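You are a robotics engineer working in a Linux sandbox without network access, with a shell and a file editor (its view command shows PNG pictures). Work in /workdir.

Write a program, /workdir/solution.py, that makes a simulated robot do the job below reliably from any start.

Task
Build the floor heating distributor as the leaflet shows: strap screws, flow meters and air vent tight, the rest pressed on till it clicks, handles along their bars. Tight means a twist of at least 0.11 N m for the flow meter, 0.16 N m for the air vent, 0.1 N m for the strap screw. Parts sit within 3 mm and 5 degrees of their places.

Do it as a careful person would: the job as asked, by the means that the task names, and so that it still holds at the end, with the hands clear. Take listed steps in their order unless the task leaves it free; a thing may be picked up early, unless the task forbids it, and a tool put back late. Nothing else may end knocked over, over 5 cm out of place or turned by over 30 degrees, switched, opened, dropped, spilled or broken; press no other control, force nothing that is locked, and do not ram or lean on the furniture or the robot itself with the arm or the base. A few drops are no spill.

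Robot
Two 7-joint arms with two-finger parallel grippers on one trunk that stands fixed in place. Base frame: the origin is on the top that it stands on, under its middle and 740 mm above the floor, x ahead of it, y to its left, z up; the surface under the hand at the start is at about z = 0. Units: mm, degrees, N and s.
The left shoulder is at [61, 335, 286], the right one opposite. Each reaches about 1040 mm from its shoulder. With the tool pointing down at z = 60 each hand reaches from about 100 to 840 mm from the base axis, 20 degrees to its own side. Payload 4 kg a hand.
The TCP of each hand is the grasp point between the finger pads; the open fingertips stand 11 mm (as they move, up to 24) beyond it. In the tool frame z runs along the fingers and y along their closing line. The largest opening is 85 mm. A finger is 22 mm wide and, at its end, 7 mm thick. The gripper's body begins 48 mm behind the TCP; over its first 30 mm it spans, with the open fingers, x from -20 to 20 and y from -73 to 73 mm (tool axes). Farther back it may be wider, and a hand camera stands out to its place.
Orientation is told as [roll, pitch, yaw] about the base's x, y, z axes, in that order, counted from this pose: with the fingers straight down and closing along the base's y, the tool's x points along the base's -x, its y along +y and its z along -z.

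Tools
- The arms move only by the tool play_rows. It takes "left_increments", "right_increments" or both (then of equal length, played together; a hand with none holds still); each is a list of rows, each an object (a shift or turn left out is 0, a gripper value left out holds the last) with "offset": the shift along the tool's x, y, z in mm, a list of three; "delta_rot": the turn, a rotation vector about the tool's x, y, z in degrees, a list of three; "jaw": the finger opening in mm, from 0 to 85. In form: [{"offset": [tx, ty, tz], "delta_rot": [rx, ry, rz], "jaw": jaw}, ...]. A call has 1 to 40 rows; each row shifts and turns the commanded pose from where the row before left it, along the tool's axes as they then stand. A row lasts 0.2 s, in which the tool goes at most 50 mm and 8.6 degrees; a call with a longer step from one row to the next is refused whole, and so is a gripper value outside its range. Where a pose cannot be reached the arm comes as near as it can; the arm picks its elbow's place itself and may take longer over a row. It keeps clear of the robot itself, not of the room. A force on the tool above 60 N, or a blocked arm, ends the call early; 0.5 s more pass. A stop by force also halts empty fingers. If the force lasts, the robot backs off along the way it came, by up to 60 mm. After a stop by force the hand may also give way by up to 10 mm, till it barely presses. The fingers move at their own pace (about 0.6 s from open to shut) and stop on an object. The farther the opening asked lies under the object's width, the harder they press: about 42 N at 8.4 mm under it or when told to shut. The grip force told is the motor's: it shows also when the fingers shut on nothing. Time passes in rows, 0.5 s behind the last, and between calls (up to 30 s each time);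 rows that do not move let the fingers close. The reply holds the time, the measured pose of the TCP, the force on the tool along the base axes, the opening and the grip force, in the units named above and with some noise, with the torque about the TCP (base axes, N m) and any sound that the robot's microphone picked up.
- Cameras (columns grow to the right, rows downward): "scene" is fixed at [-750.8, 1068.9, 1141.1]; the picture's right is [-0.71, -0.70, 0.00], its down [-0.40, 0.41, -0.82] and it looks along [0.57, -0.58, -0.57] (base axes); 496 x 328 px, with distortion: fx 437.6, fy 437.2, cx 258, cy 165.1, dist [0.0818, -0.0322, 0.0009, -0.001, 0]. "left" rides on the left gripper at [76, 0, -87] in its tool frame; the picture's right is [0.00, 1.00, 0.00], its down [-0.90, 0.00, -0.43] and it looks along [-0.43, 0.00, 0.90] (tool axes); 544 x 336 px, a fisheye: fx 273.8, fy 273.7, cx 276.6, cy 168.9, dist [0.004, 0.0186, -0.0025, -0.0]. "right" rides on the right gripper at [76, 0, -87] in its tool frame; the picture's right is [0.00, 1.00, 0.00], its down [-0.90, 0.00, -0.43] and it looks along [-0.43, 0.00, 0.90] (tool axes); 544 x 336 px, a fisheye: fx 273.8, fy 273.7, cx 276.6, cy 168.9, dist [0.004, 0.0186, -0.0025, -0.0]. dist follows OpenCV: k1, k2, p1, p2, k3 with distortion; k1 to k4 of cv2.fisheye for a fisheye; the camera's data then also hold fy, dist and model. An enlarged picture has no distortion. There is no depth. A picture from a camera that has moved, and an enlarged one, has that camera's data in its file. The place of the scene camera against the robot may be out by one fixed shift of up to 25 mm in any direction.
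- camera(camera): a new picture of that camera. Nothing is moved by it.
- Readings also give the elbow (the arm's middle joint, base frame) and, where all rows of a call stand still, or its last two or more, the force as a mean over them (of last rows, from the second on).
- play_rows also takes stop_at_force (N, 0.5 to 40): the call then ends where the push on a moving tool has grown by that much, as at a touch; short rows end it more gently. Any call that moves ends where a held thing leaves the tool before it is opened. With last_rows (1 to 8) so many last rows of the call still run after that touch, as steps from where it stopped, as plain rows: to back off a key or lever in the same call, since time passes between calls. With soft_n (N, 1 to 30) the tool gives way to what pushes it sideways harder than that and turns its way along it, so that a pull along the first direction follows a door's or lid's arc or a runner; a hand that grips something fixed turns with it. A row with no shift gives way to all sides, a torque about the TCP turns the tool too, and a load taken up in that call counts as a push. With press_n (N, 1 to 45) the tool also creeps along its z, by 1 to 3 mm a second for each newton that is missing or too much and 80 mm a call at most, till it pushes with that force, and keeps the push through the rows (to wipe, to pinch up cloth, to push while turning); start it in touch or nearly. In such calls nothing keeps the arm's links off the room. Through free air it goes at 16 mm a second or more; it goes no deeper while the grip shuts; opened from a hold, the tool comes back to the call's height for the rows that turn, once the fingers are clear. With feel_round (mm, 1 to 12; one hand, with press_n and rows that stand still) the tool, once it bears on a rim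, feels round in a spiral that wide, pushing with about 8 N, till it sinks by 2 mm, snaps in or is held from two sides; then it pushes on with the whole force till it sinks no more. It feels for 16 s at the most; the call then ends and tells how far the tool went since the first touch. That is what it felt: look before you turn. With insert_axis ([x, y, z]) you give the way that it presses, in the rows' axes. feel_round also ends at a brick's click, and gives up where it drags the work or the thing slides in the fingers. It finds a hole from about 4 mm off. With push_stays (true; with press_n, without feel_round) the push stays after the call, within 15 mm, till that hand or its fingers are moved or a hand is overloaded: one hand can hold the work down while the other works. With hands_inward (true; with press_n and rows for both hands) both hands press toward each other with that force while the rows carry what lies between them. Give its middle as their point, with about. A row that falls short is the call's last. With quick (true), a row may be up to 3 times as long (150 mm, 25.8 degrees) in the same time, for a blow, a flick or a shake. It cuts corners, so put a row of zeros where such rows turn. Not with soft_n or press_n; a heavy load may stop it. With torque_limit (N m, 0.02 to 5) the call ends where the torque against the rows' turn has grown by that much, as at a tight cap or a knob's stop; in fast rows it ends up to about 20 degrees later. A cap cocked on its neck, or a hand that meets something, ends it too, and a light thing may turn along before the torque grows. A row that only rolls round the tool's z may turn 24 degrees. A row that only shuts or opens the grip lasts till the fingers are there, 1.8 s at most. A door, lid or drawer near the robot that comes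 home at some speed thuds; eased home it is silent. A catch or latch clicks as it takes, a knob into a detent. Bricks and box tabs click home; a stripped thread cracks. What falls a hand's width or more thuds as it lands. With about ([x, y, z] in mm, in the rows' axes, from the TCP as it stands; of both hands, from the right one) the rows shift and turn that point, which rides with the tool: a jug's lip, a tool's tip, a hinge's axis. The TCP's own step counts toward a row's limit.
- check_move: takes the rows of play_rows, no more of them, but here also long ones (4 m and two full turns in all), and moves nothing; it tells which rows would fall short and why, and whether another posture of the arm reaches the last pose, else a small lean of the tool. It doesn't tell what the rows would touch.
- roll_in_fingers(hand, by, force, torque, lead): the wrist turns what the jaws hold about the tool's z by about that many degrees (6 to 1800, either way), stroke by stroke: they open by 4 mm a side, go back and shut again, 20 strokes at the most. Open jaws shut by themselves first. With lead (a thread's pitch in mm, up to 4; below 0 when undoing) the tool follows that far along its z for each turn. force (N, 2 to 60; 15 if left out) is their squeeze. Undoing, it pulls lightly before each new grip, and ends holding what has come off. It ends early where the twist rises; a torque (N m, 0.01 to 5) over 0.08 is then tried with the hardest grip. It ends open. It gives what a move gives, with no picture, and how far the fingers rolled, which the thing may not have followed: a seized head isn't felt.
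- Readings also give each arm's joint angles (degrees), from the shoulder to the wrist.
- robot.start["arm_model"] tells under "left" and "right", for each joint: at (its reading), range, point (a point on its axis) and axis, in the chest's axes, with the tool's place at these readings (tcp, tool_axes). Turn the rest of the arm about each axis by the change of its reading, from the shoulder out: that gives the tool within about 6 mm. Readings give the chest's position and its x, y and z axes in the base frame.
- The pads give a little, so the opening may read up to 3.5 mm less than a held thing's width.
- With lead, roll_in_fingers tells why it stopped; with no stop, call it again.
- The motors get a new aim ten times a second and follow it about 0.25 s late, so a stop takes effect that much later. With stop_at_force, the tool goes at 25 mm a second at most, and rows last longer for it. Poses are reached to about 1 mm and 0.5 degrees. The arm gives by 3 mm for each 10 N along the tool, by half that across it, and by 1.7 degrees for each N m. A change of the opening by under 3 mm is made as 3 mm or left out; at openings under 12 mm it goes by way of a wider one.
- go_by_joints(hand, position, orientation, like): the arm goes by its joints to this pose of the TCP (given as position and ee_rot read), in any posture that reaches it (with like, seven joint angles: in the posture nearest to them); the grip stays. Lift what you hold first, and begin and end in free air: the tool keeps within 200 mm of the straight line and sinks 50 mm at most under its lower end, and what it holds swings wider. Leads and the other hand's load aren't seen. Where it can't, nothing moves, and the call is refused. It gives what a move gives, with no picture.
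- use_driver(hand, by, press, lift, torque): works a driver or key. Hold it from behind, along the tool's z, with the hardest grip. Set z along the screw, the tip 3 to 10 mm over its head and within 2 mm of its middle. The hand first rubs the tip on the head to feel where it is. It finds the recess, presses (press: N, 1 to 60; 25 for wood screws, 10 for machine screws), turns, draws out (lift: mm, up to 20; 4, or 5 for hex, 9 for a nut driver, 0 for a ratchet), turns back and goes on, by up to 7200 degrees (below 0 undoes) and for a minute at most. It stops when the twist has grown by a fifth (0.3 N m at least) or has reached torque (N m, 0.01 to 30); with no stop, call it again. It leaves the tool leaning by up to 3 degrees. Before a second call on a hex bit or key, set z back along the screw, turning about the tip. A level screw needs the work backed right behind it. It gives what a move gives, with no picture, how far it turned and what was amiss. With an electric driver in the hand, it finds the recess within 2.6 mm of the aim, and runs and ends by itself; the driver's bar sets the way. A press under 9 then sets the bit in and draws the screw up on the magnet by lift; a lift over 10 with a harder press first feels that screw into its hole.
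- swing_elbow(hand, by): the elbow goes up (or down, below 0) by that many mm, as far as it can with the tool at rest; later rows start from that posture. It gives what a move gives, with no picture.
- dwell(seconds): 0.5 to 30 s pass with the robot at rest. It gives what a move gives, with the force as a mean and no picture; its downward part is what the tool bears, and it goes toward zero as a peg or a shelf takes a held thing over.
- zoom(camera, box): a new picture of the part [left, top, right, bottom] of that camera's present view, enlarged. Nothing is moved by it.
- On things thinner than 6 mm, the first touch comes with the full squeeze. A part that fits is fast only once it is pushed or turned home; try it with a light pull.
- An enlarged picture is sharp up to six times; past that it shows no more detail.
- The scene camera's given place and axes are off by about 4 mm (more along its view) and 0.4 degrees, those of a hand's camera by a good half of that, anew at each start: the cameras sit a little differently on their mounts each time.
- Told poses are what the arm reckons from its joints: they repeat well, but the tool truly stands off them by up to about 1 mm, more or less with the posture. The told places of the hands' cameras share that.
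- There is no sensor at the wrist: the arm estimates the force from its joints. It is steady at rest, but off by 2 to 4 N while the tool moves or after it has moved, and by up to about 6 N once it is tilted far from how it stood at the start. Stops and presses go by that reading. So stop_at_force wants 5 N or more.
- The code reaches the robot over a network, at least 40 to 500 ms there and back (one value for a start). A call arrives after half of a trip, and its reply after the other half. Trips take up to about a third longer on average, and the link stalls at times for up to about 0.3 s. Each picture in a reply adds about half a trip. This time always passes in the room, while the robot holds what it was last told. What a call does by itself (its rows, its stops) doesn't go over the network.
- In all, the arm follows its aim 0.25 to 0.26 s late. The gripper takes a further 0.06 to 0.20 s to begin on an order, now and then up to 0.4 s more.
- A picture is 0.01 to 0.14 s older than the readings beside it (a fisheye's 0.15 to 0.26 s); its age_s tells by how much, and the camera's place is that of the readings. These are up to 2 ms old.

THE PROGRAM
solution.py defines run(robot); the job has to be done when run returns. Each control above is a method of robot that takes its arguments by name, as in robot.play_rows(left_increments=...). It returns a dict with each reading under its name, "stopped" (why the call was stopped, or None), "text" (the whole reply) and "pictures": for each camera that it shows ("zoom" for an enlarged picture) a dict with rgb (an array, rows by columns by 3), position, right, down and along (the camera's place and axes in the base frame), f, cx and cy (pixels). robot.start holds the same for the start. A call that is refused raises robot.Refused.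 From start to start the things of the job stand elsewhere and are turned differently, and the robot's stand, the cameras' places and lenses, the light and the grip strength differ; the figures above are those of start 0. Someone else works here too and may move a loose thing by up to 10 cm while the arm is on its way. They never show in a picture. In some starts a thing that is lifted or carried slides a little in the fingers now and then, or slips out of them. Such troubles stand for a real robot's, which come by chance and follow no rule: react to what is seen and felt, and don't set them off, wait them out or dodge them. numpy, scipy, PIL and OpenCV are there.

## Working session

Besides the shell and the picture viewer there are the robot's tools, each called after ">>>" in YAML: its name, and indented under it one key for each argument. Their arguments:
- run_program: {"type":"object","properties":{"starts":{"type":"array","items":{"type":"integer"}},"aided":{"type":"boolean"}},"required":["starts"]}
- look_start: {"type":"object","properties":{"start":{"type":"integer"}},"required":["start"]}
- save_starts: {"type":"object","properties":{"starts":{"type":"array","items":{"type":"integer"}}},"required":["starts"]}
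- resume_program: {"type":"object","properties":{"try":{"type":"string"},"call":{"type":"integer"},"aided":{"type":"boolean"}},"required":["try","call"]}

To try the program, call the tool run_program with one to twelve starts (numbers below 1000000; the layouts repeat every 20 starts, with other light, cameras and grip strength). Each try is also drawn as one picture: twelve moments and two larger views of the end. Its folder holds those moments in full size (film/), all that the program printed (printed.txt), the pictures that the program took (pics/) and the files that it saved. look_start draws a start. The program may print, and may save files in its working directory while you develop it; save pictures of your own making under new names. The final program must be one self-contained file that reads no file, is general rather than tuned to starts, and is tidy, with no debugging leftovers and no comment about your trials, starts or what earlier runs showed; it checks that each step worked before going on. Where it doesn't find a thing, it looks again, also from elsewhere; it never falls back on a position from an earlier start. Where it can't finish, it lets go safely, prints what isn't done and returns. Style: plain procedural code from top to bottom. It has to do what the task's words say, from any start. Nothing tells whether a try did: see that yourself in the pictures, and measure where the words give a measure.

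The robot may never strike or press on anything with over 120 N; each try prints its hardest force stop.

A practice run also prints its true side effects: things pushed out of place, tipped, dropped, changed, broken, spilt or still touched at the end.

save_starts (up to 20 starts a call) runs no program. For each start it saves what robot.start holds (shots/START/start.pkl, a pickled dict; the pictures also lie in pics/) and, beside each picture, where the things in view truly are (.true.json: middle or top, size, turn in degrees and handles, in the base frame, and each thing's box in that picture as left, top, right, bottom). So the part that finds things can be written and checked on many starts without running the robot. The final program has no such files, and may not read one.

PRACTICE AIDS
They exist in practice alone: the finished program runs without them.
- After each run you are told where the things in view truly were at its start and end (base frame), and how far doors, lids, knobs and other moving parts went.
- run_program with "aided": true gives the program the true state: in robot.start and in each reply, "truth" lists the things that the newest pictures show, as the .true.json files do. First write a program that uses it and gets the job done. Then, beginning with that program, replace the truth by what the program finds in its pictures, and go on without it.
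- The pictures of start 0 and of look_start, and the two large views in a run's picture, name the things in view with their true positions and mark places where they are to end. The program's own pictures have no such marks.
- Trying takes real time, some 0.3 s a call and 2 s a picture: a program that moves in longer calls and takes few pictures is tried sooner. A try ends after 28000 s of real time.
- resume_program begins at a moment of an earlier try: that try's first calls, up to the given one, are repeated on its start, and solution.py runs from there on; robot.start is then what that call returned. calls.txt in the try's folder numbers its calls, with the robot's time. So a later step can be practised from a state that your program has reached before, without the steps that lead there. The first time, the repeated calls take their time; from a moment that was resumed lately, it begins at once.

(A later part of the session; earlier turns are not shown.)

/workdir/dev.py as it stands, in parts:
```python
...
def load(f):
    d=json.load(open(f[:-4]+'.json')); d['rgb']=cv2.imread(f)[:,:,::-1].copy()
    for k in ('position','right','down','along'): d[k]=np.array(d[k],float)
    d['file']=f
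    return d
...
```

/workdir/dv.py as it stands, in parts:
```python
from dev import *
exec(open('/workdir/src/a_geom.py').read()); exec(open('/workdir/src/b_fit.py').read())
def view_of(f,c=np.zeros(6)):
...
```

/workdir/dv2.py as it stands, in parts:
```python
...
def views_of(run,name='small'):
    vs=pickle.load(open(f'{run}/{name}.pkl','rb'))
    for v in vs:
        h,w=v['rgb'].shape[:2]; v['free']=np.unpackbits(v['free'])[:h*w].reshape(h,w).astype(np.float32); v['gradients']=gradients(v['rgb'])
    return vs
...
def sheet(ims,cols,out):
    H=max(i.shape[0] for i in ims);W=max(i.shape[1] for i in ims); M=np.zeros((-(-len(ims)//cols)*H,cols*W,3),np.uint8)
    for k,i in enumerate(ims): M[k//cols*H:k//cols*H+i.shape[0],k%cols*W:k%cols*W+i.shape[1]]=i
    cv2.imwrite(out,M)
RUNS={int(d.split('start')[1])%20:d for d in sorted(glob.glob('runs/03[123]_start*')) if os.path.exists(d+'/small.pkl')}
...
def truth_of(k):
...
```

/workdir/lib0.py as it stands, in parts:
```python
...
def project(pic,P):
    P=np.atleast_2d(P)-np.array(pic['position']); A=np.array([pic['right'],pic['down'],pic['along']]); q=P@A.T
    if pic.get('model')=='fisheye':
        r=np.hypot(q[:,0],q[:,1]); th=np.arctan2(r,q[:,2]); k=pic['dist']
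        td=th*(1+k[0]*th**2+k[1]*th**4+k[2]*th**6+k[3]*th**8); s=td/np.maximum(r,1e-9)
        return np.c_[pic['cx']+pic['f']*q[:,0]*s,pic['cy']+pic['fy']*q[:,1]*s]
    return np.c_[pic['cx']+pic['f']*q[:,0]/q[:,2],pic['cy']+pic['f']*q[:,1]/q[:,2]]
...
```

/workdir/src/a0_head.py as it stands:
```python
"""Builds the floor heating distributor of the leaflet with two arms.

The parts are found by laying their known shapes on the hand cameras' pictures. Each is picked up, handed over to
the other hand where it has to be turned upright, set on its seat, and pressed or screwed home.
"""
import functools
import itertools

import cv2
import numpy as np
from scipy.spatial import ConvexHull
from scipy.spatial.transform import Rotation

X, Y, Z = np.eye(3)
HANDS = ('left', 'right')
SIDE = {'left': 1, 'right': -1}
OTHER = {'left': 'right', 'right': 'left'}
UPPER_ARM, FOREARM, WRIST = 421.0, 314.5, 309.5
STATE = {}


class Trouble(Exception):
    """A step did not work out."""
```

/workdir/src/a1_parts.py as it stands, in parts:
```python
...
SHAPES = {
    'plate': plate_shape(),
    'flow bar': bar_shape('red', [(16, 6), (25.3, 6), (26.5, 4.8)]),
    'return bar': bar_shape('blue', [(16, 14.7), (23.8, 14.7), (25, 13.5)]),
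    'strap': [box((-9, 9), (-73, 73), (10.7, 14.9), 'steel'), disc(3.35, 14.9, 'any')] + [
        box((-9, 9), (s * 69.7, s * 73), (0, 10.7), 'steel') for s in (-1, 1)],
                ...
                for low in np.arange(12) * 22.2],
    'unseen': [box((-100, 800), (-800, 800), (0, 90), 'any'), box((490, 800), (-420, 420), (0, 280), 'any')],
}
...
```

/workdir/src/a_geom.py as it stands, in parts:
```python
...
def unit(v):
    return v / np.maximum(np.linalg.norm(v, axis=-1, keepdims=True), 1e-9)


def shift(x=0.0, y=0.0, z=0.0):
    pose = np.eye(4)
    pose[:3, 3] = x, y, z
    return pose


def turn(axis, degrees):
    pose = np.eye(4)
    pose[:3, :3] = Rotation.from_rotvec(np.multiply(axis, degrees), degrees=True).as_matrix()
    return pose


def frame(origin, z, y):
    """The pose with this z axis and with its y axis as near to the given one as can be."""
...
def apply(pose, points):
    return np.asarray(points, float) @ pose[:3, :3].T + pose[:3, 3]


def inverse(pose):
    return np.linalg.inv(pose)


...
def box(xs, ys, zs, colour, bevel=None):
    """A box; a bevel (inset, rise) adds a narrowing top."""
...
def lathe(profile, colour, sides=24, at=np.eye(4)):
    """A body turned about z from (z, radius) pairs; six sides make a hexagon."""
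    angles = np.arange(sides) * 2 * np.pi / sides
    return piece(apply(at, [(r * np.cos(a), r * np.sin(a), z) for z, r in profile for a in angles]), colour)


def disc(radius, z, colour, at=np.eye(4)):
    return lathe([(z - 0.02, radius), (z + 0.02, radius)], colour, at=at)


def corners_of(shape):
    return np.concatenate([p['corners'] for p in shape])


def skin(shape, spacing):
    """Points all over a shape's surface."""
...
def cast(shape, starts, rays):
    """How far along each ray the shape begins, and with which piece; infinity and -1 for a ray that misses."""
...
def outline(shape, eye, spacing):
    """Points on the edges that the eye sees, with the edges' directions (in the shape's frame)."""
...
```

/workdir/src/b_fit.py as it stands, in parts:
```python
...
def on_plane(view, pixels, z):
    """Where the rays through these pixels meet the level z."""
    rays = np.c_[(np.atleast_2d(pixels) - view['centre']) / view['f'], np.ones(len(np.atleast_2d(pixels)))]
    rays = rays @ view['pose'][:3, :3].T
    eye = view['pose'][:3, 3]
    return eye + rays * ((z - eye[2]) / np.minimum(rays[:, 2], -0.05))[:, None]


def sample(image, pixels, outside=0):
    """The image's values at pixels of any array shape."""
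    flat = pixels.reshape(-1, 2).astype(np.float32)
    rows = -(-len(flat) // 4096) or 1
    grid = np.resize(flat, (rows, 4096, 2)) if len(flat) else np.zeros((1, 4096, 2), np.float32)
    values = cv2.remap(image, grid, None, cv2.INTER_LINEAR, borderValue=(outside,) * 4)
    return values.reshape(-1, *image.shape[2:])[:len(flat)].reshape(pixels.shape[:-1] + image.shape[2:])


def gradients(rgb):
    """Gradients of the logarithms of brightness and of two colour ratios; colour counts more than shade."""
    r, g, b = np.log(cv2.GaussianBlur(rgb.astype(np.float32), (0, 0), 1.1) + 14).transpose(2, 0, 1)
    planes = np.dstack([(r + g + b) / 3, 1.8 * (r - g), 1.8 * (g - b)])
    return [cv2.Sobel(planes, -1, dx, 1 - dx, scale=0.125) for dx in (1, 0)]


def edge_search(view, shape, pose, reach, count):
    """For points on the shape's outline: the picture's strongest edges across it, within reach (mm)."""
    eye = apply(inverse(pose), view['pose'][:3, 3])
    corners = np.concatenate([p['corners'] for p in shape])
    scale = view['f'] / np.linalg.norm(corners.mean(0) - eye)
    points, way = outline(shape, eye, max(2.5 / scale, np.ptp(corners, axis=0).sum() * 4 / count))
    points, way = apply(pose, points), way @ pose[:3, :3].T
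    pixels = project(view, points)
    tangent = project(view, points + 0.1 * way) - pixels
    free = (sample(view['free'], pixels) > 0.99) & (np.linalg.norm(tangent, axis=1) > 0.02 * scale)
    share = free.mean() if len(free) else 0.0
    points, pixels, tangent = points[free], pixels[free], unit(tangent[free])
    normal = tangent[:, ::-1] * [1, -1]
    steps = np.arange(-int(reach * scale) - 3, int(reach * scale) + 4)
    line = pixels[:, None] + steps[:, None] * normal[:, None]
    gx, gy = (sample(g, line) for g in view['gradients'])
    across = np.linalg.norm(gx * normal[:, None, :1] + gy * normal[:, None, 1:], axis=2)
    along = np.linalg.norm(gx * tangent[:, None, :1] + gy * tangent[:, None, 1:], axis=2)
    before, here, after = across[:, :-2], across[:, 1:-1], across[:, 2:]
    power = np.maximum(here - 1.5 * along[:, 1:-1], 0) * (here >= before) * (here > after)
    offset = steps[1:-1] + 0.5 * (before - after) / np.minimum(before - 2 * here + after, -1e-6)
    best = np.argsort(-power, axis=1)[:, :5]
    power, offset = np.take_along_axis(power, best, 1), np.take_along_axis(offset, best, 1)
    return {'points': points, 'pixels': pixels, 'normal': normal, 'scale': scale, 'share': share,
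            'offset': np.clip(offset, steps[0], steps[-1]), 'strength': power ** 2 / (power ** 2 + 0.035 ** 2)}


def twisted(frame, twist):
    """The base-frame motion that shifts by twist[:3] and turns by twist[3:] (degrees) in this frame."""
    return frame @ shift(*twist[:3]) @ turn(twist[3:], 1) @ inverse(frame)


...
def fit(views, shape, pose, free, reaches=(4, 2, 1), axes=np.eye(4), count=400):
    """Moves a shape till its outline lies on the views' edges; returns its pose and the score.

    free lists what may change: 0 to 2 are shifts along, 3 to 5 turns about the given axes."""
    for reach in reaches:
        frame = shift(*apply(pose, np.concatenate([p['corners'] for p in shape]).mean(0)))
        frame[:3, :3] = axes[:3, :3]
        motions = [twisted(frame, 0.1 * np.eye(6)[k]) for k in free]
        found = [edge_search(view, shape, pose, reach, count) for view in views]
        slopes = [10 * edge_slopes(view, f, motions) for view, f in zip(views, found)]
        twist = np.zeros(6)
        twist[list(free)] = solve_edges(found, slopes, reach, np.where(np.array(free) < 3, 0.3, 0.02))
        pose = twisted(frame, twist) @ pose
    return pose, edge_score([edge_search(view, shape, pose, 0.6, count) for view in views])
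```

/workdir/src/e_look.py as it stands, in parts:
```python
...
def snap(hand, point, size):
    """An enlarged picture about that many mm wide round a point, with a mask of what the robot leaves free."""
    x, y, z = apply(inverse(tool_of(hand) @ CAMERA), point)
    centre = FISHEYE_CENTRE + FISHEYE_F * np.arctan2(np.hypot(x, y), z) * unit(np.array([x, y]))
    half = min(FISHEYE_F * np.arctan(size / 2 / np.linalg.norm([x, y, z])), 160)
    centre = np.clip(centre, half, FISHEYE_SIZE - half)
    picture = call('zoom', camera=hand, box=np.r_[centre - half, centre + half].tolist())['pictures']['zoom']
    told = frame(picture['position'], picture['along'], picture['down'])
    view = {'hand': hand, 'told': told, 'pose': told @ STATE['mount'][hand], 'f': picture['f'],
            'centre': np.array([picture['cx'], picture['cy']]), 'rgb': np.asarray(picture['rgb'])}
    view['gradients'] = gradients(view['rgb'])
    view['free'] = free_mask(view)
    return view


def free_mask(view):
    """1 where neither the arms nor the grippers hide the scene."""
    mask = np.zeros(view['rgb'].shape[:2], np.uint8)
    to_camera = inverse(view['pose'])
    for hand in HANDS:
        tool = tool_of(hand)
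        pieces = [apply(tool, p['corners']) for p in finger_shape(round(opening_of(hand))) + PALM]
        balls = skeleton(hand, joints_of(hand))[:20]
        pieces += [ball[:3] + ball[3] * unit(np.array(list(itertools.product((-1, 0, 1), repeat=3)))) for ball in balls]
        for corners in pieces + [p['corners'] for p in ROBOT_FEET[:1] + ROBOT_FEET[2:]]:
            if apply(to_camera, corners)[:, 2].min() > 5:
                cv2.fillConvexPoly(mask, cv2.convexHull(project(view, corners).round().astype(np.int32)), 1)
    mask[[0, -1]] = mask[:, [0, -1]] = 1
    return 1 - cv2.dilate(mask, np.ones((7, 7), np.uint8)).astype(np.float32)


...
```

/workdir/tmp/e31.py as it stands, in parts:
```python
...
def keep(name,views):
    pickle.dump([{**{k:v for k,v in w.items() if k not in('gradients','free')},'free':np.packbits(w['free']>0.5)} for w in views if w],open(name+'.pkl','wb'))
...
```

View /workdir/tmp/m.png

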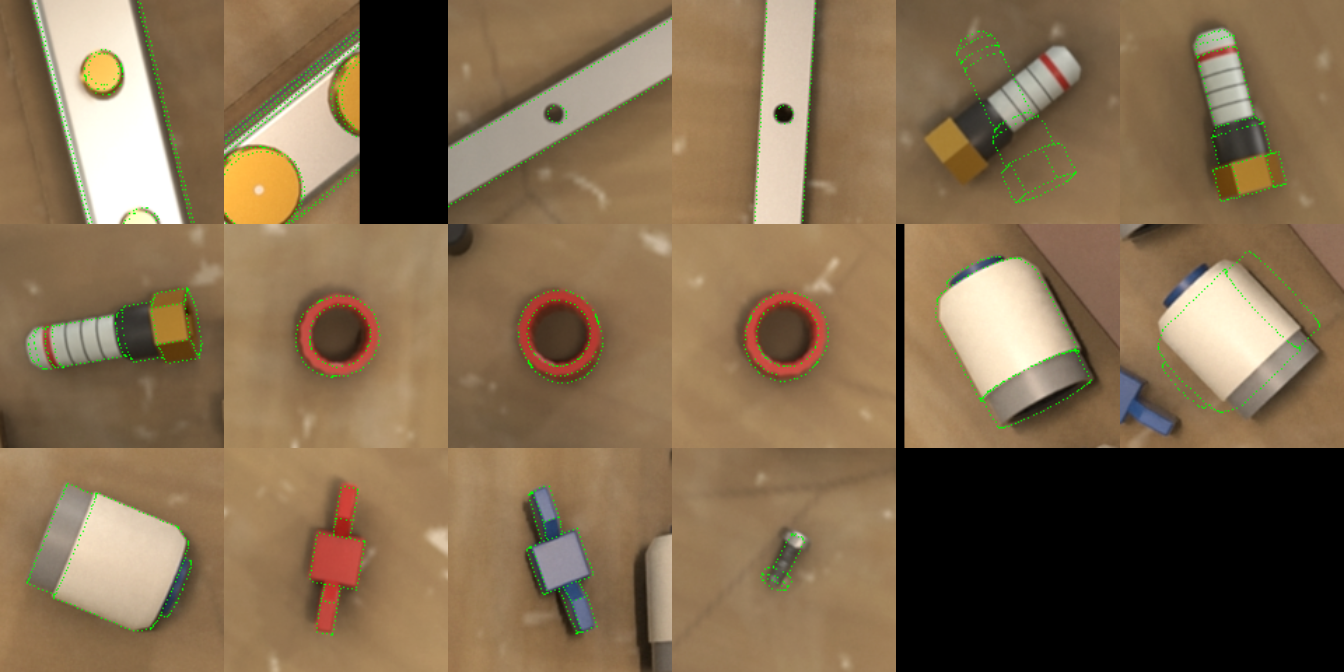

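```bash
cd /workdir; cat > tmp/col.py <<'EOF'
exec(open('/workdir/dv2.py').read())
import collections
def logs(rgb):
    r,g,b=np.log(cv2.GaussianBlur(rgb.astype(np.float32),(0,0),1.1)+14).transpose(2,0,1); return np.dstack([(r+g+b)/3,r-g,g-b])
S=collections.defaultdict(list); rng=np.random.default_rng(0)
for k in range(20):
    vs=views_of(RUNS[k]); T=truth_of(k); py=np.mean([t['centre'][1] for kk,p,t in truth_of(k) if 0]) if 0 else None
    wood={}
    for h in HANDS:
        m=[np.median(logs(v['rgb'])[v['free']>0][::50],axis=0) for v in vs if v['hand']==h and abs(on_plane(v,[272,272],0)[0,1])<500]
        wood[h]=np.median(m,axis=0)
    print(k,{h:wood[h].round(2).tolist() for h in HANDS})
    for kind,pose,t in T:
        C=np.array(t['centre']); v=min(vs,key=lambda v:np.linalg.norm(project(v,C)-272))
        if t['tilt']>30 and 'bar' in kind: continue
        if t['tilt']>30:
            best=max((fit([v],SHAPES[kind],shift(*C)@turn(Z,a)@shift(*-C)@pose,(0,1,5),(4,2,1),count=150) for a in range(0,360,20)),key=lambda r:r[1]); pose,s=best
        else: pose,s=fit([v],SHAPES[kind],pose,(0,1,5))
        if s<0.35: continue
        F=logs(v['rgb']); F=F-[np.median(F[...,0]),*wood[v['hand']][1:]]
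        u=project(v,apply(pose,corners_of(SHAPES[kind]))); px=rng.uniform(u.min(0)-10,u.max(0)+10,(700,2)); px=px[sample(v['free'],px)>0.99]
        L=inverse(pose)@v['pose']; rays=unit(np.c_[(px-v['centre'])/v['f'],np.ones(len(px))])@L[:3,:3].T
        d,w=cast(SHAPES[kind],L[:3,3],rays); f=sample(F,px)
        for i,ww in enumerate(w):
            S[(kind,SHAPES[kind][ww]['colour']) if ww>=0 else ('','round')].append(f[i])
    for v in vs:
        c=on_plane(v,[272,272],0)[0]
        if abs(c[1])<400 and c[0]<400:
            F=logs(v['rgb']); F=F-[np.median(F[...,0]),*wood[v['hand']][1:]]; S[('','all')]+=list(F[v['free']>0][::997])
pickle.dump(dict(S),open('tmp/col.pkl','wb'))
for key in sorted(S,key=lambda k:k[::-1]):
    a=np.array(S[key]); print(key,len(a),*[np.percentile(a[:,i],[10,50,90]).round(2) for i in range(3)])
EOF
time python tmp/col.py
```

```text
0 {'left': [4.820000171661377, 0.1599999964237213, 0.23000000417232513], 'right': [4.630000114440918, 0.18000000715255737, 0.25]}
1 {'left': [4.710000038146973, 0.18000000715255737, 0.23999999463558197], 'right': [4.539999961853027, 0.1599999964237213, 0.25]}
2 {'left': [4.809999942779541, 0.17000000178813934, 0.30000001192092896], 'right': [4.809999942779541, 0.1899999976158142, 0.30000001192092896]}
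3 {'left': [4.75, 0.20000000298023224, 0.28999999165534973], 'right': [4.739999771118164, 0.20999999344348907, 0.30000001192092896]}
4 {'left': [4.860000133514404, 0.1599999964237213, 0.2199999988079071], 'right': [4.769999980926514, 0.20999999344348907, 0.3100000023841858]}
5 {'left': [4.679999828338623, 0.07000000029802322, 0.2199999988079071], 'right': [4.539999961853027, 0.20000000298023224, 0.3199999928474426]}
6 {'left': [4.909999847412109, 0.23000000417232513, 0.28999999165534973], 'right': [4.760000228881836, 0.23000000417232513, 0.3100000023841858]}
7 {'left': [4.840000152587891, 0.17000000178813934, 0.28999999165534973], 'right': [4.840000152587891, 0.20000000298023224, 0.30000001192092896]}
8 {'left': [4.760000228881836, 0.20000000298023224, 0.3100000023841858], 'right': [4.619999885559082, 0.1899999976158142, 0.25999999046325684]}
9 {'left': [4.730000019073486, 0.18000000715255737, 0.28999999165534973], 'right': [4.599999904632568, 0.23000000417232513, 0.3199999928474426]}
10 {'left': [4.730000019073486, 0.20999999344348907, 0.3199999928474426], 'right': [4.880000114440918, 0.1899999976158142, 0.3100000023841858]}
11 {'left': [4.639999866485596, 0.2199999988079071, 0.3100000023841858], 'right': [4.5, 0.23000000417232513, 0.30000001192092896]}
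12 {'left': [4.769999980926514, 0.20000000298023224, 0.27000001072883606], 'right': [4.619999885559082, 0.18000000715255737, 0.25]}
13 {'left': [4.570000171661377, 0.20000000298023224, 0.28999999165534973], 'right': [4.519999980926514, 0.18000000715255737, 0.2800000011920929]}
14 {'left': [4.789999961853027, 0.20000000298023224, 0.30000001192092896], 'right': [4.619999885559082, 0.18000000715255737, 0.25999999046325684]}
15 {'left': [4.71999979019165, 0.1899999976158142, 0.2800000011920929], 'right': [4.75, 0.18000000715255737, 0.3100000023841858]}
16 {'left': [4.889999866485596, 0.20000000298023224, 0.30000001192092896], 'right': [4.829999923706055, 0.18000000715255737, 0.30000001192092896]}
17 {'left': [4.690000057220459, 0.17000000178813934, 0.30000001192092896], 'right': [4.619999885559082, 0.20999999344348907, 0.3199999928474426]}
18 {'left': [4.989999771118164, 0.15000000596046448, 0.30000001192092896], 'right': [4.909999847412109, 0.17000000178813934, 0.3100000023841858]}
19 {'left': [4.960000038146973, 0.18000000715255737, 0.3100000023841858], 'right': [4.940000057220459, 0.20000000298023224, 0.33000001311302185]}
('', 'all') 41132 [-0.24  0.    0.18] [-0.04  0.01  0.03] [-0.12  0.01  0.05]
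('lock ring', 'any') 9718 [-0.78 -0.55 -0.33] [0.01 0.05 0.61] [-0.12 -0.03  0.03]
('strap', 'any') 87 [-0.91 -0.37 -0.16] [-0.08 -0.02  0.02] [-0.13 -0.03  0.05]
('flow meter', 'black') 3386 [-0.85 -0.61 -0.35] [-0.15 -0.11 -0.03] [-0.22 -0.18 -0.05]
('actuator', 'blue') 907 [-0.65 -0.32  0.01] [-0.39 -0.25 -0.13] [-0.59 -0.45 -0.25]
('blue handle', 'blue') 3367 [-0.49 -0.13  0.25] [-0.47 -0.27 -0.17] [-0.64 -0.5  -0.37]
('return bar', 'blue') 25 [-0.24 -0.13 -0.08] [-0.1  -0.08 -0.04] [-0.28 -0.24 -0.15]
('flow bar', 'brass') 165 [-0.39  0.44  0.75] [-0.19 -0.05  0.15] [-0.2   0.16  0.5 ]
('flow meter', 'brass') 4182 [-0.62 -0.21  0.43] [-0.03  0.1   0.21] [0.14 0.48 0.64]
('return bar', 'brass') 549 [-0.37  0.15  0.62] [-0.17  0.09  0.13] [-0.13  0.47  0.56]
('actuator', 'grey') 4398 [-0.22  0.08  0.27] [-0.14 -0.12 -0.09] [-0.23 -0.2  -0.14]
('flow bar', 'red') 18 [-0.44 -0.35 -0.09] [-0.04  0.18  0.35] [-0.09 -0.04 -0.02]
('flow meter', 'red') 513 [-0.41 -0.14  0.12] [0.2  0.46 0.65] [-0.2  -0.16 -0.1 ]
('lock ring', 'red') 8028 [-0.41 -0.18  0.06] [0.24 0.5  0.69] [-0.18 -0.13 -0.02]
('red handle', 'red') 3574 [-0.5  -0.24 -0.03] [0.4  0.64 0.82] [-0.18 -0.14 -0.06]
('', 'round') 130597 [-0.33 -0.08  0.08] [-0.03  0.01  0.03] [-0.06  0.01  0.04]
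('flow bar', 'steel') 1840 [-0.13  0.65  0.84] [-0.2  -0.15 -0.04] [-0.3  -0.21 -0.07]
('return bar', 'steel') 1428 [-0.2   0.43  0.72] [-0.19 -0.11 -0.04] [-0.31 -0.18 -0.06]
('screw', 'steel') 1876 [-0.42 -0.21  0.19] [-0.15 -0.11 -0.04] [-0.22 -0.16 -0.05]
('strap', 'steel') 6351 [0.25 0.58 0.77] [-0.16 -0.13 -0.11] [-0.23 -0.2  -0.16]
('actuator', 'white') 15221 [0.22 0.5  0.64] [-0.13 -0.11 -0.09] [-0.19 -0.16 -0.12]
('flow meter', 'white') 5430 [0.04 0.35 0.51] [-0.19 -0.17 -0.11] [-0.22 -0.2  -0.15]
real	0m30.577s
user	0m29.222s
sys	0m1.065s
```

```bash
cd /workdir; cat > src/e2_find.py <<'EOF'


# ---------------------------------------------------------------- finding things in pictures

WOOD_TINT = np.array([0.19, 0.30])


def above(values, level, width):
    return np.clip(0.5 + (values - level) / width, 0, 1)


def colour_maps(view):
    """How well each pixel agrees with each colour, judged against the table's wood."""
    planes = colour_planes(view['rgb'])
    some = planes[::4, ::4][view['free'][::4, ::4] > 0]
    wooden = some[(np.abs(some[:, 1:] - WOOD_TINT) < 0.085).all(1)]
    wood = np.median(wooden, axis=0) if len(wooden) > 1000 else np.r_[np.median(some[:, 0]), WOOD_TINT]
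    light, reddish, yellowish = (planes - wood.astype(np.float32)).transpose(2, 0, 1)
    maps = {'red': above(reddish, 0.22, 0.15), 'brass': above(yellowish, 0.14, 0.12),
            'blue': above(-yellowish, 0.35, 0.1) * above(-reddish, 0.12, 0.08)}
    pale = above(-reddish, 0.065, 0.06) * above(-yellowish, 0.09, 0.08) * (1 - maps['blue'])
    maps.update(steel=pale, white=pale * above(light, 0, 0.4), grey=pale * above(-light, -0.5, 0.4),
                black=pale * above(-light, 0.15, 0.4), paper=above(-reddish, 0.04, 0.04),
                ground=1 - np.maximum.reduce([pale, *maps.values()]))
    maps['plate'] = maps['ground'] * above(-yellowish, 0.1, 0.08)
    maps['wood'] = maps['ground'] - maps['plate']
    return maps
EOF
python - <<'EOF'
s=open('/workdir/src/b_fit.py').read()
a=s.index('def gradients('); b=s.index('def edge_search(')
s=s[:a]+'''def colour_planes(rgb):
    """The logarithms of brightness and of two colour ratios."""
    r, g, b = cv2.split(cv2.log(cv2.GaussianBlur(rgb.astype(np.float32), (0, 0), 1.1) + 14))
    return cv2.merge([(r + g + b) / 3, r - g, g - b])


def gradients(rgb):
    """Gradients along the picture's two axes; colour counts more than shade."""
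    planes = colour_planes(rgb) * np.float32([1, 1.8, 1.8])
    return [cv2.Sobel(planes, -1, dx, 1 - dx, scale=0.125) for dx in (1, 0)]


'''+s[b:]
open('/workdir/src/b_fit.py','w').write(s)
exec(open('/workdir/dv2.py').read())
ims=[]
for k,i in ((1,1),(4,2),(8,6),(5,0)):
    v=views_of(RUNS[k],'wide')[i]; m=colour_maps(v)
    pal={'red':(0,0,255),'brass':(0,200,255),'blue':(255,80,0),'plate':(90,0,90),'white':(128,128,128),'steel':(127,127,127)}
    im=sum(m[c][...,None]*np.array(p) for c,p in pal.items()).clip(0,255)*(0.4+0.6*v['free'][...,None])
    ims+=[cv2.resize(x,None,fx=.8,fy=.8) for x in (v['rgb'][:,:,::-1].copy(),im.astype(np.uint8))]
sheet(ims,4,'tmp/m.png')
EOF
```

```text
(no output)
```

View /workdir/tmp/m.png

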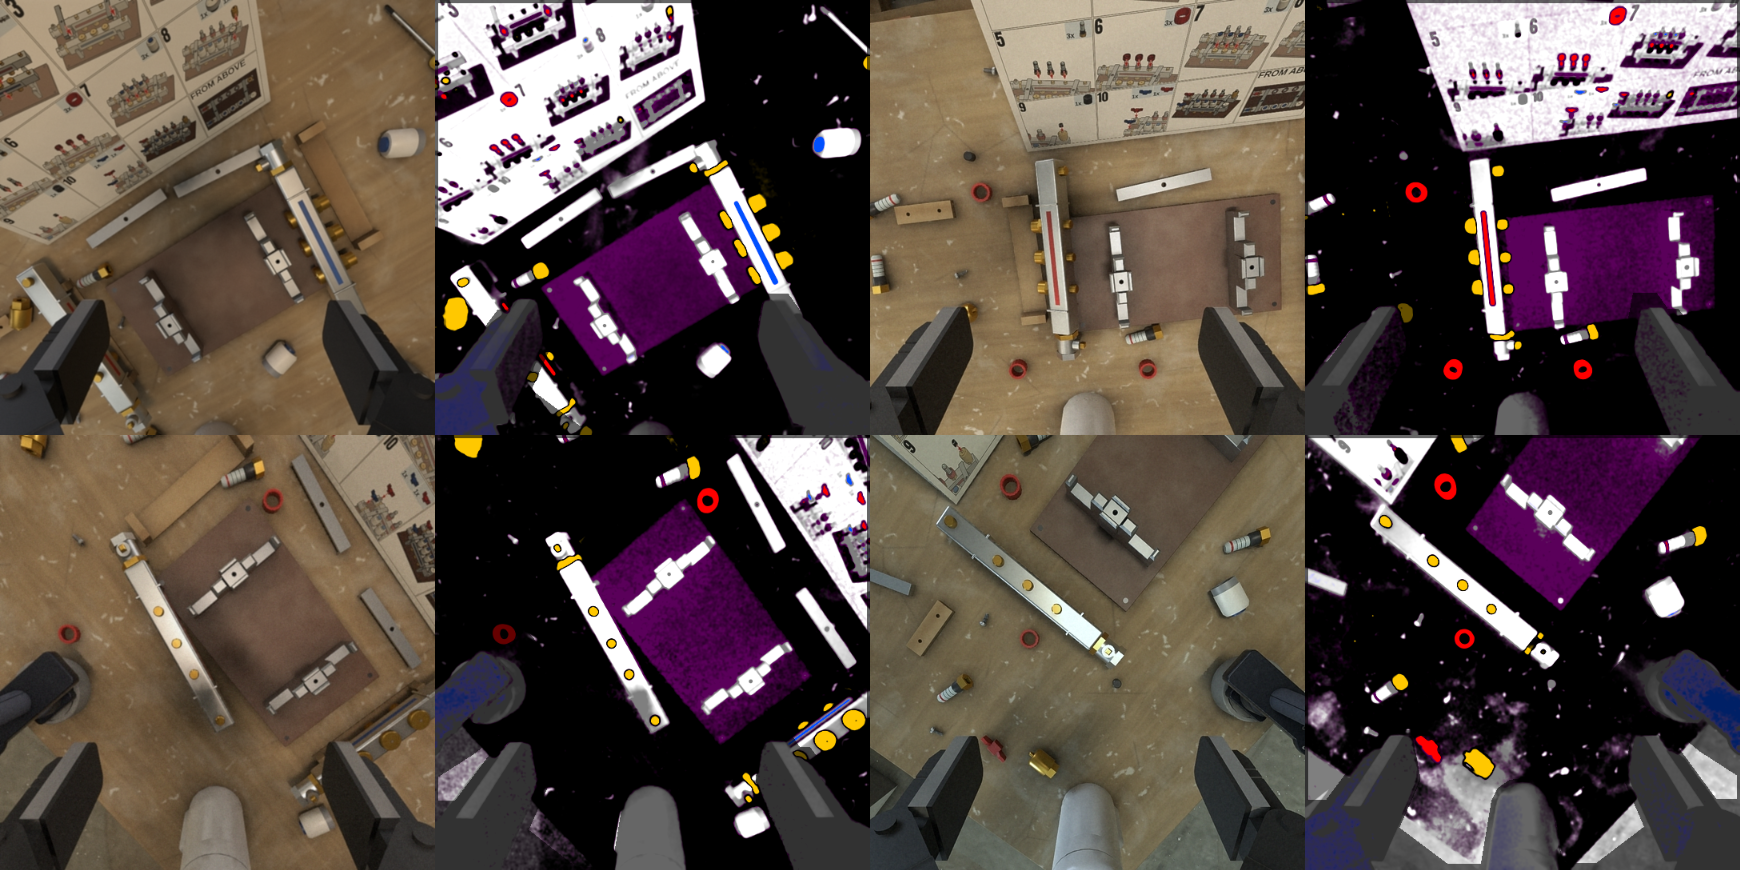

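```bash
cd /workdir; python - <<'EOF'
s=open('/workdir/src/a1_parts.py').read()
a=s.index("    'unseen'")
s=s[:a]+'''    'cradle': [box((-102, 102), (-20, 20), (0, 6), 'wood')] + [
        box((s * 88, s * 102), (-21, 21), (0, 29), 'wood') for s in (-1, 1)],
    'block': [box((-14, 14), (-45, 45), (0, 16), 'wood')] + [disc(2.8, 16, 'any', shift(0, y)) for y in (-25, 25)],
    'driver': [lathe([(0, 11), (4, 15), (14, 16)], 'brass'), lathe([(14, 16), (76, 15)], 'black'),
               lathe([(76, 13), (96, 13), (102, 7)], 'brass'), lathe([(102, 3), (204, 3)], 'steel')],
    'unseen': [box((-100, 800), (-800, 800), (0, 90), 'any'), box((490, 800), (-420, 420), (0, 280), 'any')],
}

# How each thing can rest, the usual way first: its turn from upright, and the turn about the vertical after which
# it looks the same.
ON_ITS_SIDE, UPRIGHT = (turn(Y, 90), 360), (np.eye(4), 0)
BAR_RESTS = [(turn(X, roll), 360) for roll in (0, 90, -90)]
HANDLE_RESTS = [(np.eye(4), 180), (turn(X, 180), 180), (turn(X, 90), 360)]
RESTS = {
    'plate': [(np.eye(4), 180)], 'leaflet': [(np.eye(4), 360)], 'cradle': [(np.eye(4), 180)],
    'block': [(np.eye(4), 180)], 'driver': [(turn(Y, 92), 360)],
    'flow bar': BAR_RESTS, 'return bar': BAR_RESTS, 'red handle': HANDLE_RESTS, 'blue handle': HANDLE_RESTS,
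    'strap': [(np.eye(4), 180), (turn(Y, 180), 180), ON_ITS_SIDE],
    'screw': [(turn(Y, 79), 360), (turn(Y, 180), 0)],
    'flow meter': [(turn(Y, 96), 360), UPRIGHT],
    'lock ring': [UPRIGHT, (turn(Y, 90), 180)],
    'actuator': [ON_ITS_SIDE, UPRIGHT, (turn(Y, 180), 0)],
    'thermometer': [UPRIGHT, (turn(Y, 180), 0), ON_ITS_SIDE, (turn(Y, 58), 360)],
    'air vent': [ON_ITS_SIDE, UPRIGHT],
    'cap': [UPRIGHT, (turn(Y, 90), 180)],
}
COUNTS = {'flow bar': 1, 'return bar': 1, 'strap': 2, 'screw': 2, 'flow meter': 3, 'lock ring': 3, 'actuator': 3,
          'thermometer': 1, 'air vent': 1, 'cap': 1, 'red handle': 1, 'blue handle': 1}
SKINS = {kind: skin(SHAPES[kind], 4) for kind in COUNTS}
MIDDLES = {kind: (corners_of(shape).min(0) + corners_of(shape).max(0)) / 2 for kind, shape in SHAPES.items()}
LENGTHS = {kind: np.ptp(corners_of(shape), axis=0).max() for kind, shape in SHAPES.items()}


def middle_of(thing):
    return apply(thing['pose'], MIDDLES[thing['kind']])


def rested(kind, turned, x=0.0, y=0.0, ground=0.0):
    """The pose of a thing that is turned so, has its middle over (x, y) and rests on the ground."""
    pose = turned @ shift(*-MIDDLES[kind])
    return shift(x, y, ground - apply(pose, corners_of(SHAPES[kind]))[:, 2].min()) @ pose
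'''
open('/workdir/src/a1_parts.py','w').write(s)
s=open('/workdir/src/e_look.py').read()
s=s.replace("""    view['gradients'] = gradients(view['rgb'])
    view['free'] = free_mask(view)
    return view
""","""    view['free'] = free_mask(view)
    return view
""").replace("return 1 - cv2.dilate(mask, np.ones((7, 7), np.uint8)).astype(np.float32)","return 1 - cv2.dilate(mask, np.ones((7, 7), np.uint8))")
open('/workdir/src/e_look.py','w').write(s)
s=open('/workdir/src/b_fit.py').read()
s=s.replace("""def gradients(rgb):
    \"\"\"Gradients along the picture's two axes; colour counts more than shade.\"\"\"
    planes = colour_planes(rgb) * np.float32([1, 1.8, 1.8])
    return [cv2.Sobel(planes, -1, dx, 1 - dx, scale=0.125) for dx in (1, 0)]
""","""def derived(make):
    \"\"\"Keeps what is worked out from a view for the last few views only, to spare memory.\"\"\"
    kept = []

    def fetch(view):
        if not any(view is known for known, _ in kept):
            kept[:] = kept[-2:] + [(view, make(view))]
        return next(value for known, value in kept if view is known)
    return fetch


@derived
def gradients(view):
    \"\"\"Gradients along the picture's two axes; colour counts more than shade.\"\"\"
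    planes = colour_planes(view['rgb']) * np.float32([1, 1.8, 1.8])
    return [cv2.Sobel(planes, -1, dx, 1 - dx, scale=0.125) for dx in (1, 0)]
""").replace("for g in view['gradients'])","for g in gradients(view))").replace("sample(view['free'], pixels) > 0.99","sample(view['free'], pixels) > 0")
s=s.replace("corners = np.concatenate([p['corners'] for p in shape])","corners = corners_of(shape)").replace("np.concatenate([p['corners'] for p in shape]).mean(0)))\n        frame[:3, :3] = axes[:3, :3]","corners_of(shape).mean(0)))\n        frame[:3, :3] = axes[:3, :3]")
s=s.replace("def twisted(frame, twist):","def twisted(pivot, twist):").replace("in this frame.\"\"\"\n    return frame @ shift(*twist[:3]) @ turn(twist[3:], 1) @ inverse(frame)","in the pivot's frame.\"\"\"\n    return pivot @ shift(*twist[:3]) @ turn(twist[3:], 1) @ inverse(pivot)").replace("        frame = shift(","        pivot = shift(").replace("        frame[:3, :3] = axes","        pivot[:3, :3] = axes").replace("twisted(frame,","twisted(pivot,")
s=s.replace('''    flat = pixels.reshape(-1, 2).astype(np.float32)
    rows = -(-len(flat) // 4096) or 1
    grid = np.resize(flat, (rows, 4096, 2)) if len(flat) else np.zeros((1, 4096, 2), np.float32)
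    values = cv2.remap(image, grid, None, cv2.INTER_LINEAR, borderValue=(outside,) * 4)
    return values.reshape(-1, *image.shape[2:])[:len(flat)].reshape(pixels.shape[:-1] + image.shape[2:])''','''    count = pixels.size // 2
    grid = np.resize(pixels.astype(np.float32), (count // 512 + 1, 512, 2))
    values = cv2.remap(image, grid, None, cv2.INTER_LINEAR).reshape(-1, *image.shape[2:])
    return values[:count].reshape(pixels.shape[:-1] + image.shape[2:])''').replace("def sample(image, pixels, outside=0):","def sample(image, pixels):")
open('/workdir/src/b_fit.py','w').write(s)
s=open('/workdir/dv2.py').read()
s=s.replace(".astype(np.float32); v['gradients']=gradients(v['rgb'])","")
open('/workdir/dv2.py','w').write(s)
EOF
cat > src/e2_find.py <<'EOF'


# ---------------------------------------------------------------- finding things in pictures

def above(values, level, width):
    return np.clip(0.5 + (values - level) / width, 0, 1)


def wood_colour(planes, free):
    """The colour of the table's wood all over a picture, carried across whatever else is in it."""
    small, free = planes[::8, ::8], free[::8, ::8] > 0
    warm = free & (np.abs(small[..., 1:] - [0.17, 0.29]) < [0.14, 0.11]).all(2)
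    overall = np.median(small[warm], axis=0) if warm.sum() > 300 else [np.median(small[..., 0]), 0.19, 0.29]
    wood = overall = np.float32(overall) + np.zeros_like(small)
    for _ in range(3):
        weight = (free * np.exp(-(((small - wood) / np.float32([0.6, 0.05, 0.06])) ** 2).sum(2)))[..., None]
        wood = cv2.GaussianBlur(weight * small + 0.02 * overall, (0, 0), 6)
        wood /= cv2.GaussianBlur(weight + 0.02, (0, 0), 6)[..., None]
    return cv2.resize(wood, planes.shape[1::-1])


@derived
def colour_maps(view):
    """How well each pixel agrees with each colour, judged against the wood round it."""
    planes = colour_planes(view['rgb'])
    light, reddish, yellowish = cv2.split(planes - wood_colour(planes, view['free']))
    maps = {'red': above(reddish, 0.22, 0.15), 'brass': above(yellowish, 0.13, 0.12),
            'blue': above(-yellowish, 0.35, 0.1) * above(-reddish, 0.12, 0.08)}
    pale = above(-reddish, 0.06, 0.06) * above(-yellowish, 0.08, 0.08) * (1 - maps['blue'])
    ground = 1 - np.maximum.reduce([pale, *maps.values()])
    maps.update(steel=pale, white=pale * above(light, 0, 0.4), grey=pale * above(-light, -0.5, 0.4),
                black=pale * above(-light, 0.1, 0.4), paper=pale, ground=ground,
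                plate=ground * above(-yellowish, 0.09, 0.08), wood=ground * above(yellowish, -0.09, 0.08))
    return maps


def colour_weights(shape, which, seen, band):
    """For an image of piece numbers: how much each pixel counts toward each colour; small patches count more."""
    colours = np.array([p['colour'] for p in shape] + ['any'])[which]
    masks = {colour: (colours == colour) & seen for colour in set(colours[seen]) - {'any'}}
    total = sum(np.sqrt(mask.sum()) for mask in masks.values())
    weights = {colour: 0.7 * mask / np.sqrt(mask.sum()) / total for colour, mask in masks.items()}
    rim = (cv2.dilate(np.uint8(which >= 0), np.ones((2 * band + 1,) * 2, np.uint8)) > 0) & (which < 0) & seen
    return {**weights, 'ground': 0.3 * rim / max(rim.sum(), 1)}


def colour_score(view, kind, pose):
    """How well a picture's colours agree with a thing at this pose, and the share of it that is in view."""
    pixels = project(view, apply(pose, corners_of(SHAPES[kind])))
    pitch = max(np.sqrt(cv2.contourArea(cv2.convexHull(np.float32(pixels))) / 350), 1)
    grid = np.dstack(np.meshgrid(*[np.arange(low - 3 * pitch, high + 3 * pitch, pitch)
                                   for low, high in zip(pixels.min(0), pixels.max(0))]))
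    camera = inverse(pose) @ view['pose']
    rays = np.c_[(grid.reshape(-1, 2) - view['centre']) / view['f'], np.ones(grid.size // 2)] @ camera[:3, :3].T
    which = cast(SHAPES[kind], camera[:3, 3], rays)[1].reshape(grid.shape[:2])
    seen = sample(view['free'], grid) > 0
    weights = colour_weights(SHAPES[kind], which, seen, 2)
    score = sum((weight * sample(colour_maps(view)[colour], grid)).sum() for colour, weight in weights.items())
    return score, (seen & (which >= 0)).sum() / max((which >= 0).sum(), 1)


def cell_of(kind):
    """The size of a pixel, in mm, when searching for this kind."""
    return 1.5 if LENGTHS[kind] < 25 else 2.0 if LENGTHS[kind] < 100 else 3.0 if LENGTHS[kind] < 400 else 6.0


@functools.cache
def pattern(kind, number):
    """A resting thing seen from above: its level, and its pixels' weights for the colours and the edge directions."""
    shape, pose, cell = SHAPES[kind], rested(kind, RESTS[kind][number][0]), cell_of(kind)
    half = int(np.linalg.norm(apply(pose, corners_of(shape))[:, :2], axis=1).max() / cell) + 4
    grid = cell * np.dstack(np.meshgrid(*[np.arange(-half, half + 1.0)] * 2)).reshape(-1, 2)
    starts = apply(inverse(pose), np.c_[grid, np.full(len(grid), 300)])
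    depth, which = cast(shape, starts, np.tile(-pose[2, :3], (len(grid), 1)))
    weights = colour_weights(shape, which.reshape(2 * half + 1, -1), np.ones((2 * half + 1,) * 2, bool), 2)
    points, way = outline(shape, apply(inverse(pose), [0, 0, 3000]), cell / 2)
    points, way = apply(pose, points), way @ pose[:3, :3].T
    edges = np.zeros((2 * half + 1,) * 2, complex)
    np.add.at(edges, tuple((points[:, 1::-1] / cell + half).round().astype(int).T),
              -(way[:, 0] + 1j * way[:, 1]) ** 2 / len(points))
    return np.median(300 - depth[which >= 0]), weights, edges


def from_above(view, level, cell):
    """The picture's colour maps and edge directions laid on a level, and the place of their first pixel."""
    corners = on_plane(view, [[0, 0], [543, 0], [0, 543], [543, 543]], level)[:, :2]
    low, high = (np.clip(c, corners.mean(0) - 500, corners.mean(0) + 500) for c in (corners.min(0), corners.max(0)))
    x, y = np.meshgrid(*[np.arange(a, b, cell / 2) for a, b in zip(low, high)])
    pixels = np.float32(project(view, np.dstack([x, y, np.full(x.shape, level)])))
    free = cv2.remap(view['free'], pixels, None, cv2.INTER_NEAREST) > 0
    maps = {colour: np.where(free, cv2.remap(image, pixels, None, cv2.INTER_LINEAR), np.float32(0.45))
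            for colour, image in colour_maps(view).items()}
    gx, gy = gradients.__call__({'rgb': cv2.remap(view['rgb'], pixels, None, cv2.INTER_LINEAR)})
    scale = free / ((gx * gx + gy * gy).sum(2) + 0.03 ** 2)
    maps.update(straight=(gx * gx - gy * gy).sum(2) * scale, slanted=(2 * gx * gy).sum(2) * scale)
    return {name: cv2.resize(np.float32(image), None, fx=0.5, fy=0.5, interpolation=cv2.INTER_AREA)
            for name, image in maps.items()}, low + cell / 4


def rough_matches(view, kinds, usual_only):
    """Places and turns at which the kinds' patterns match a picture."""
    levels, matches = {}, []
    for kind in kinds:
        for number, (turned, period) in enumerate(RESTS[kind][:1 if usual_only and 'bar' not in kind else None]):
            (level, weights, edges), cell = pattern(kind, number), cell_of(kind)
            key = round(level / 12) * 12, cell
            maps, corner = levels[key] = levels.get(key) or from_above(view, *key)
            best_possible = sum(w.sum() * cv2.blur(maps[colour], (3, 3)).max() for colour, w in weights.items())
            if best_possible < 0.75:
                continue
            yaws, scores = np.arange(0, max(period, 1), np.clip(330 * cell / LENGTHS[kind], 4, 20)), []
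            for yaw in yaws:
                spin = cv2.getRotationMatrix2D((len(edges) // 2,) * 2, -yaw, 1)
                spun = edges * np.exp(2j * np.radians(yaw))
                share = 0.75 if 'wood' in weights else 0.3
                kernels = {colour: (1 - share) * w for colour, w in weights.items()}
                kernels.update(straight=share * 1.6 * spun.real, slanted=share * 1.6 * spun.imag)
                scores.append(sum(cv2.filter2D(maps[name], -1, cv2.warpAffine(np.float32(k), spin, k.shape),
                                               borderType=cv2.BORDER_REPLICATE) for name, k in kernels.items()))
            peaks = scipy.ndimage.maximum_filter(scores, (3, 7, 7), mode='wrap')
            found = np.argwhere((scores == peaks) & (peaks > 0.5))
            for k, row, column in sorted(found, key=lambda f: -peaks[tuple(f)])[:12]:
                spot = on_plane(view, project(view, np.r_[corner + cell * np.array([column, row]), key[0]]), level)[0]
                matches.append({'kind': kind, 'rest': number, 'score': peaks[k, row, column],
                                'pose': rested(kind, turn(Z, yaws[k]) @ turned, *spot[:2])})
    return matches


def footprint(thing):
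    return cv2.convexHull(np.float32(apply(thing['pose'], corners_of(SHAPES[thing['kind']]))[:, :2]))


def overlap(thing, other):
    """The share of a thing's footprint that the other one covers."""
    return cv2.intersectConvexConvex(footprint(thing), footprint(other))[0] / cv2.contourArea(footprint(thing))


def sightings(view, kinds, usual_only=False):
    """What a picture shows of these kinds, each with its fitted pose and a score from 0 to 1."""
    matches, found = sorted(rough_matches(view, kinds, usual_only), key=lambda m: -m['score']), []
    for number, match in enumerate(matches):
        rivals = [m for m in matches[:number] if min(overlap(match, m), overlap(m, match)) > 0.35]
        if len(rivals) < 6 and all(m['score'] < match['score'] + 0.12 for m in rivals):
            kind, big = match['kind'], LENGTHS[match['kind']] > 100
            free = (0, 1, 2, 5) if kind in COUNTS and big else (0, 1, 5)
            pose, edges = fit([view], SHAPES[kind], match['pose'], free, (8, 5, 3, 1.5) if big else (4, 2.5, 1.5),
                              count=300 if big else 150)
            colours, share = colour_score(view, kind, pose)
            score = np.sqrt(edges) * colours * min(1, share + 0.15) * (0.93 if match['rest'] else 1)
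            found.append({**match, 'pose': pose, 'score': score, 'view': view,'detail':np.round([match['score'],edges,colours,share],2)})
    return found
EOF
sed -i 's/^import numpy as np$/import numpy as np\nimport scipy.ndimage/' src/a0_head.py
cat > tmp/det1.py <<'EOF'
exec(open('/workdir/dv2.py').read())
cv2.setNumThreads(1)
out={}
for k in map(int,sys.argv[1:]):
    t=time.time(); F=[]
    for i,v in enumerate(views_of(RUNS[k],'wide')):
        for f in sightings(v,['plate','leaflet','flow bar','return bar','cradle','driver']): f['view']=('wide',i); F.append(f)
    t1=time.time()
    for i,v in enumerate(views_of(RUNS[k])):
        for f in sightings(v,[c for c in COUNTS if 'bar' not in c]+['block'],True): f['view']=('small',i); F.append(f)
    print(k,len(F),round(t1-t,1),round(time.time()-t1,1)); pickle.dump(F,open(f'tmp/det_{k}.pkl','wb'))
EOF
python tmp/det1.py 1 & python tmp/det1.py 5; wait
cat > tmp/det2.py <<'EOF'
exec(open('/workdir/dv2.py').read())
for k in map(int,sys.argv[1:]):
    F=sorted(pickle.load(open(f'tmp/det_{k}.pkl','rb')),key=lambda f:-f['score']); keep=[]
    for f in F:
        if not any(min(overlap(f,o),overlap(o,f))>0.35 for o in keep): keep.append(f)
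    for kind in RESTS:
        print(k,kind,[(middle_of(f).round().astype(int).tolist(),f['rest'],round(float(f['score']),2),f['detail'].tolist()) for f in keep if f['kind']==kind][:COUNTS.get(kind,1)+1])
EOF
python tmp/det2.py 1
```

```text
1 1255 230.8 61.0
5 1258 233.0 64.7
1 plate [([320, 161, 40], 0, 0.46, [0.56, 0.54, 0.62, 1.0])]
1 leaflet [([565, 158, 133], 0, 0.25, [0.51, 0.18, 0.59, 0.87])]
1 cradle [([354, -74, 14], 0, 0.81, [0.8, 0.66, 1.0, 1.0]), ([330, 350, 14], 0, 0.63, [0.92, 0.63, 0.79, 1.0])]
1 block [([449, 547, 8], 0, 0.9, [1.26, 0.83, 0.99, 1.0]), ([632, -8, 8], 0, 0.67, [0.74, 0.51, 0.94, 0.97])]
1 driver [([451, -284, 14], 0, 0.75, [0.85, 0.72, 0.89, 1.0])]
1 flow bar [([345, 397, 40], 0, 0.65, [0.9, 0.65, 0.8, 1.0]), ([595, -476, 37], 0, 0.36, [0.56, 0.3, 0.65, 0.85])]
1 return bar [([310, -7, 36], 1, 0.69, [0.74, 0.78, 0.84, 0.95])]
1 red handle [([648, 474, 11], 0, 0.8, [0.78, 0.74, 0.93, 1.0]), ([734, 605, 10], 0, 0.28, [0.51, 0.18, 0.66, 0.91])]
1 blue handle [([269, -267, 10], 0, 0.82, [0.79, 0.82, 0.9, 1.0])]
1 strap [([489, 236, 6], 0, 0.95, [1.07, 0.95, 0.98, 1.0]), ([475, 74, 7], 0, 0.91, [0.98, 0.9, 0.96, 1.0]), ([639, 365, 7], 0, 0.62, [0.74, 0.53, 0.85, 1.0])]
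1 screw [([237, 517, 5], 0, 0.6, [0.67, 0.62, 0.88, 0.73]), ([349, 345, 5], 0, 0.54, [0.65, 0.49, 0.77, 0.93]), ([544, -15, 5], 0, 0.52, [0.71, 0.39, 0.84, 1.0])]
1 flow meter [([352, 565, 10], 0, 0.73, [0.77, 0.67, 0.89, 1.0]), ([438, 336, 10], 0, 0.69, [0.74, 0.66, 0.85, 1.0]), ([126, 409, 10], 0, 0.64, [0.66, 0.7, 0.76, 1.0])]
1 lock ring [([169, 590, 8], 0, 0.8, [1.09, 0.69, 0.97, 1.0]), ([242, 621, 8], 0, 0.78, [1.06, 0.68, 0.95, 1.0]), ([320, 631, 8], 0, 0.77, [1.09, 0.66, 0.95, 1.0]), ([737, 562, 8], 0, 0.32, [0.6, 0.28, 0.62, 0.98])]
1 actuator [([232, -374, 20], 0, 0.91, [0.84, 0.92, 0.95, 1.0]), ([366, -182, 20], 0, 0.85, [0.72, 0.81, 0.94, 0.92]), ([158, 144, 20], 0, 0.83, [0.81, 0.8, 0.93, 1.0]), ([687, -31, 20], 0, 0.36, [0.59, 0.28, 0.69, 1.0])]
1 thermometer [([81, -193, 13], 0, 0.61, [1.05, 0.45, 0.91, 1.0]), ([182, 0, 13], 0, 0.36, [0.69, 0.23, 0.8, 0.79])]
1 air vent [([449, 475, 16], 0, 0.73, [0.81, 0.57, 0.97, 1.0])]
1 cap [([318, 681, 7], 0, 0.8, [1.05, 0.83, 0.88, 1.0]), ([343, 560, 7], 0, 0.54, [0.76, 0.54, 0.74, 1.0])]
```

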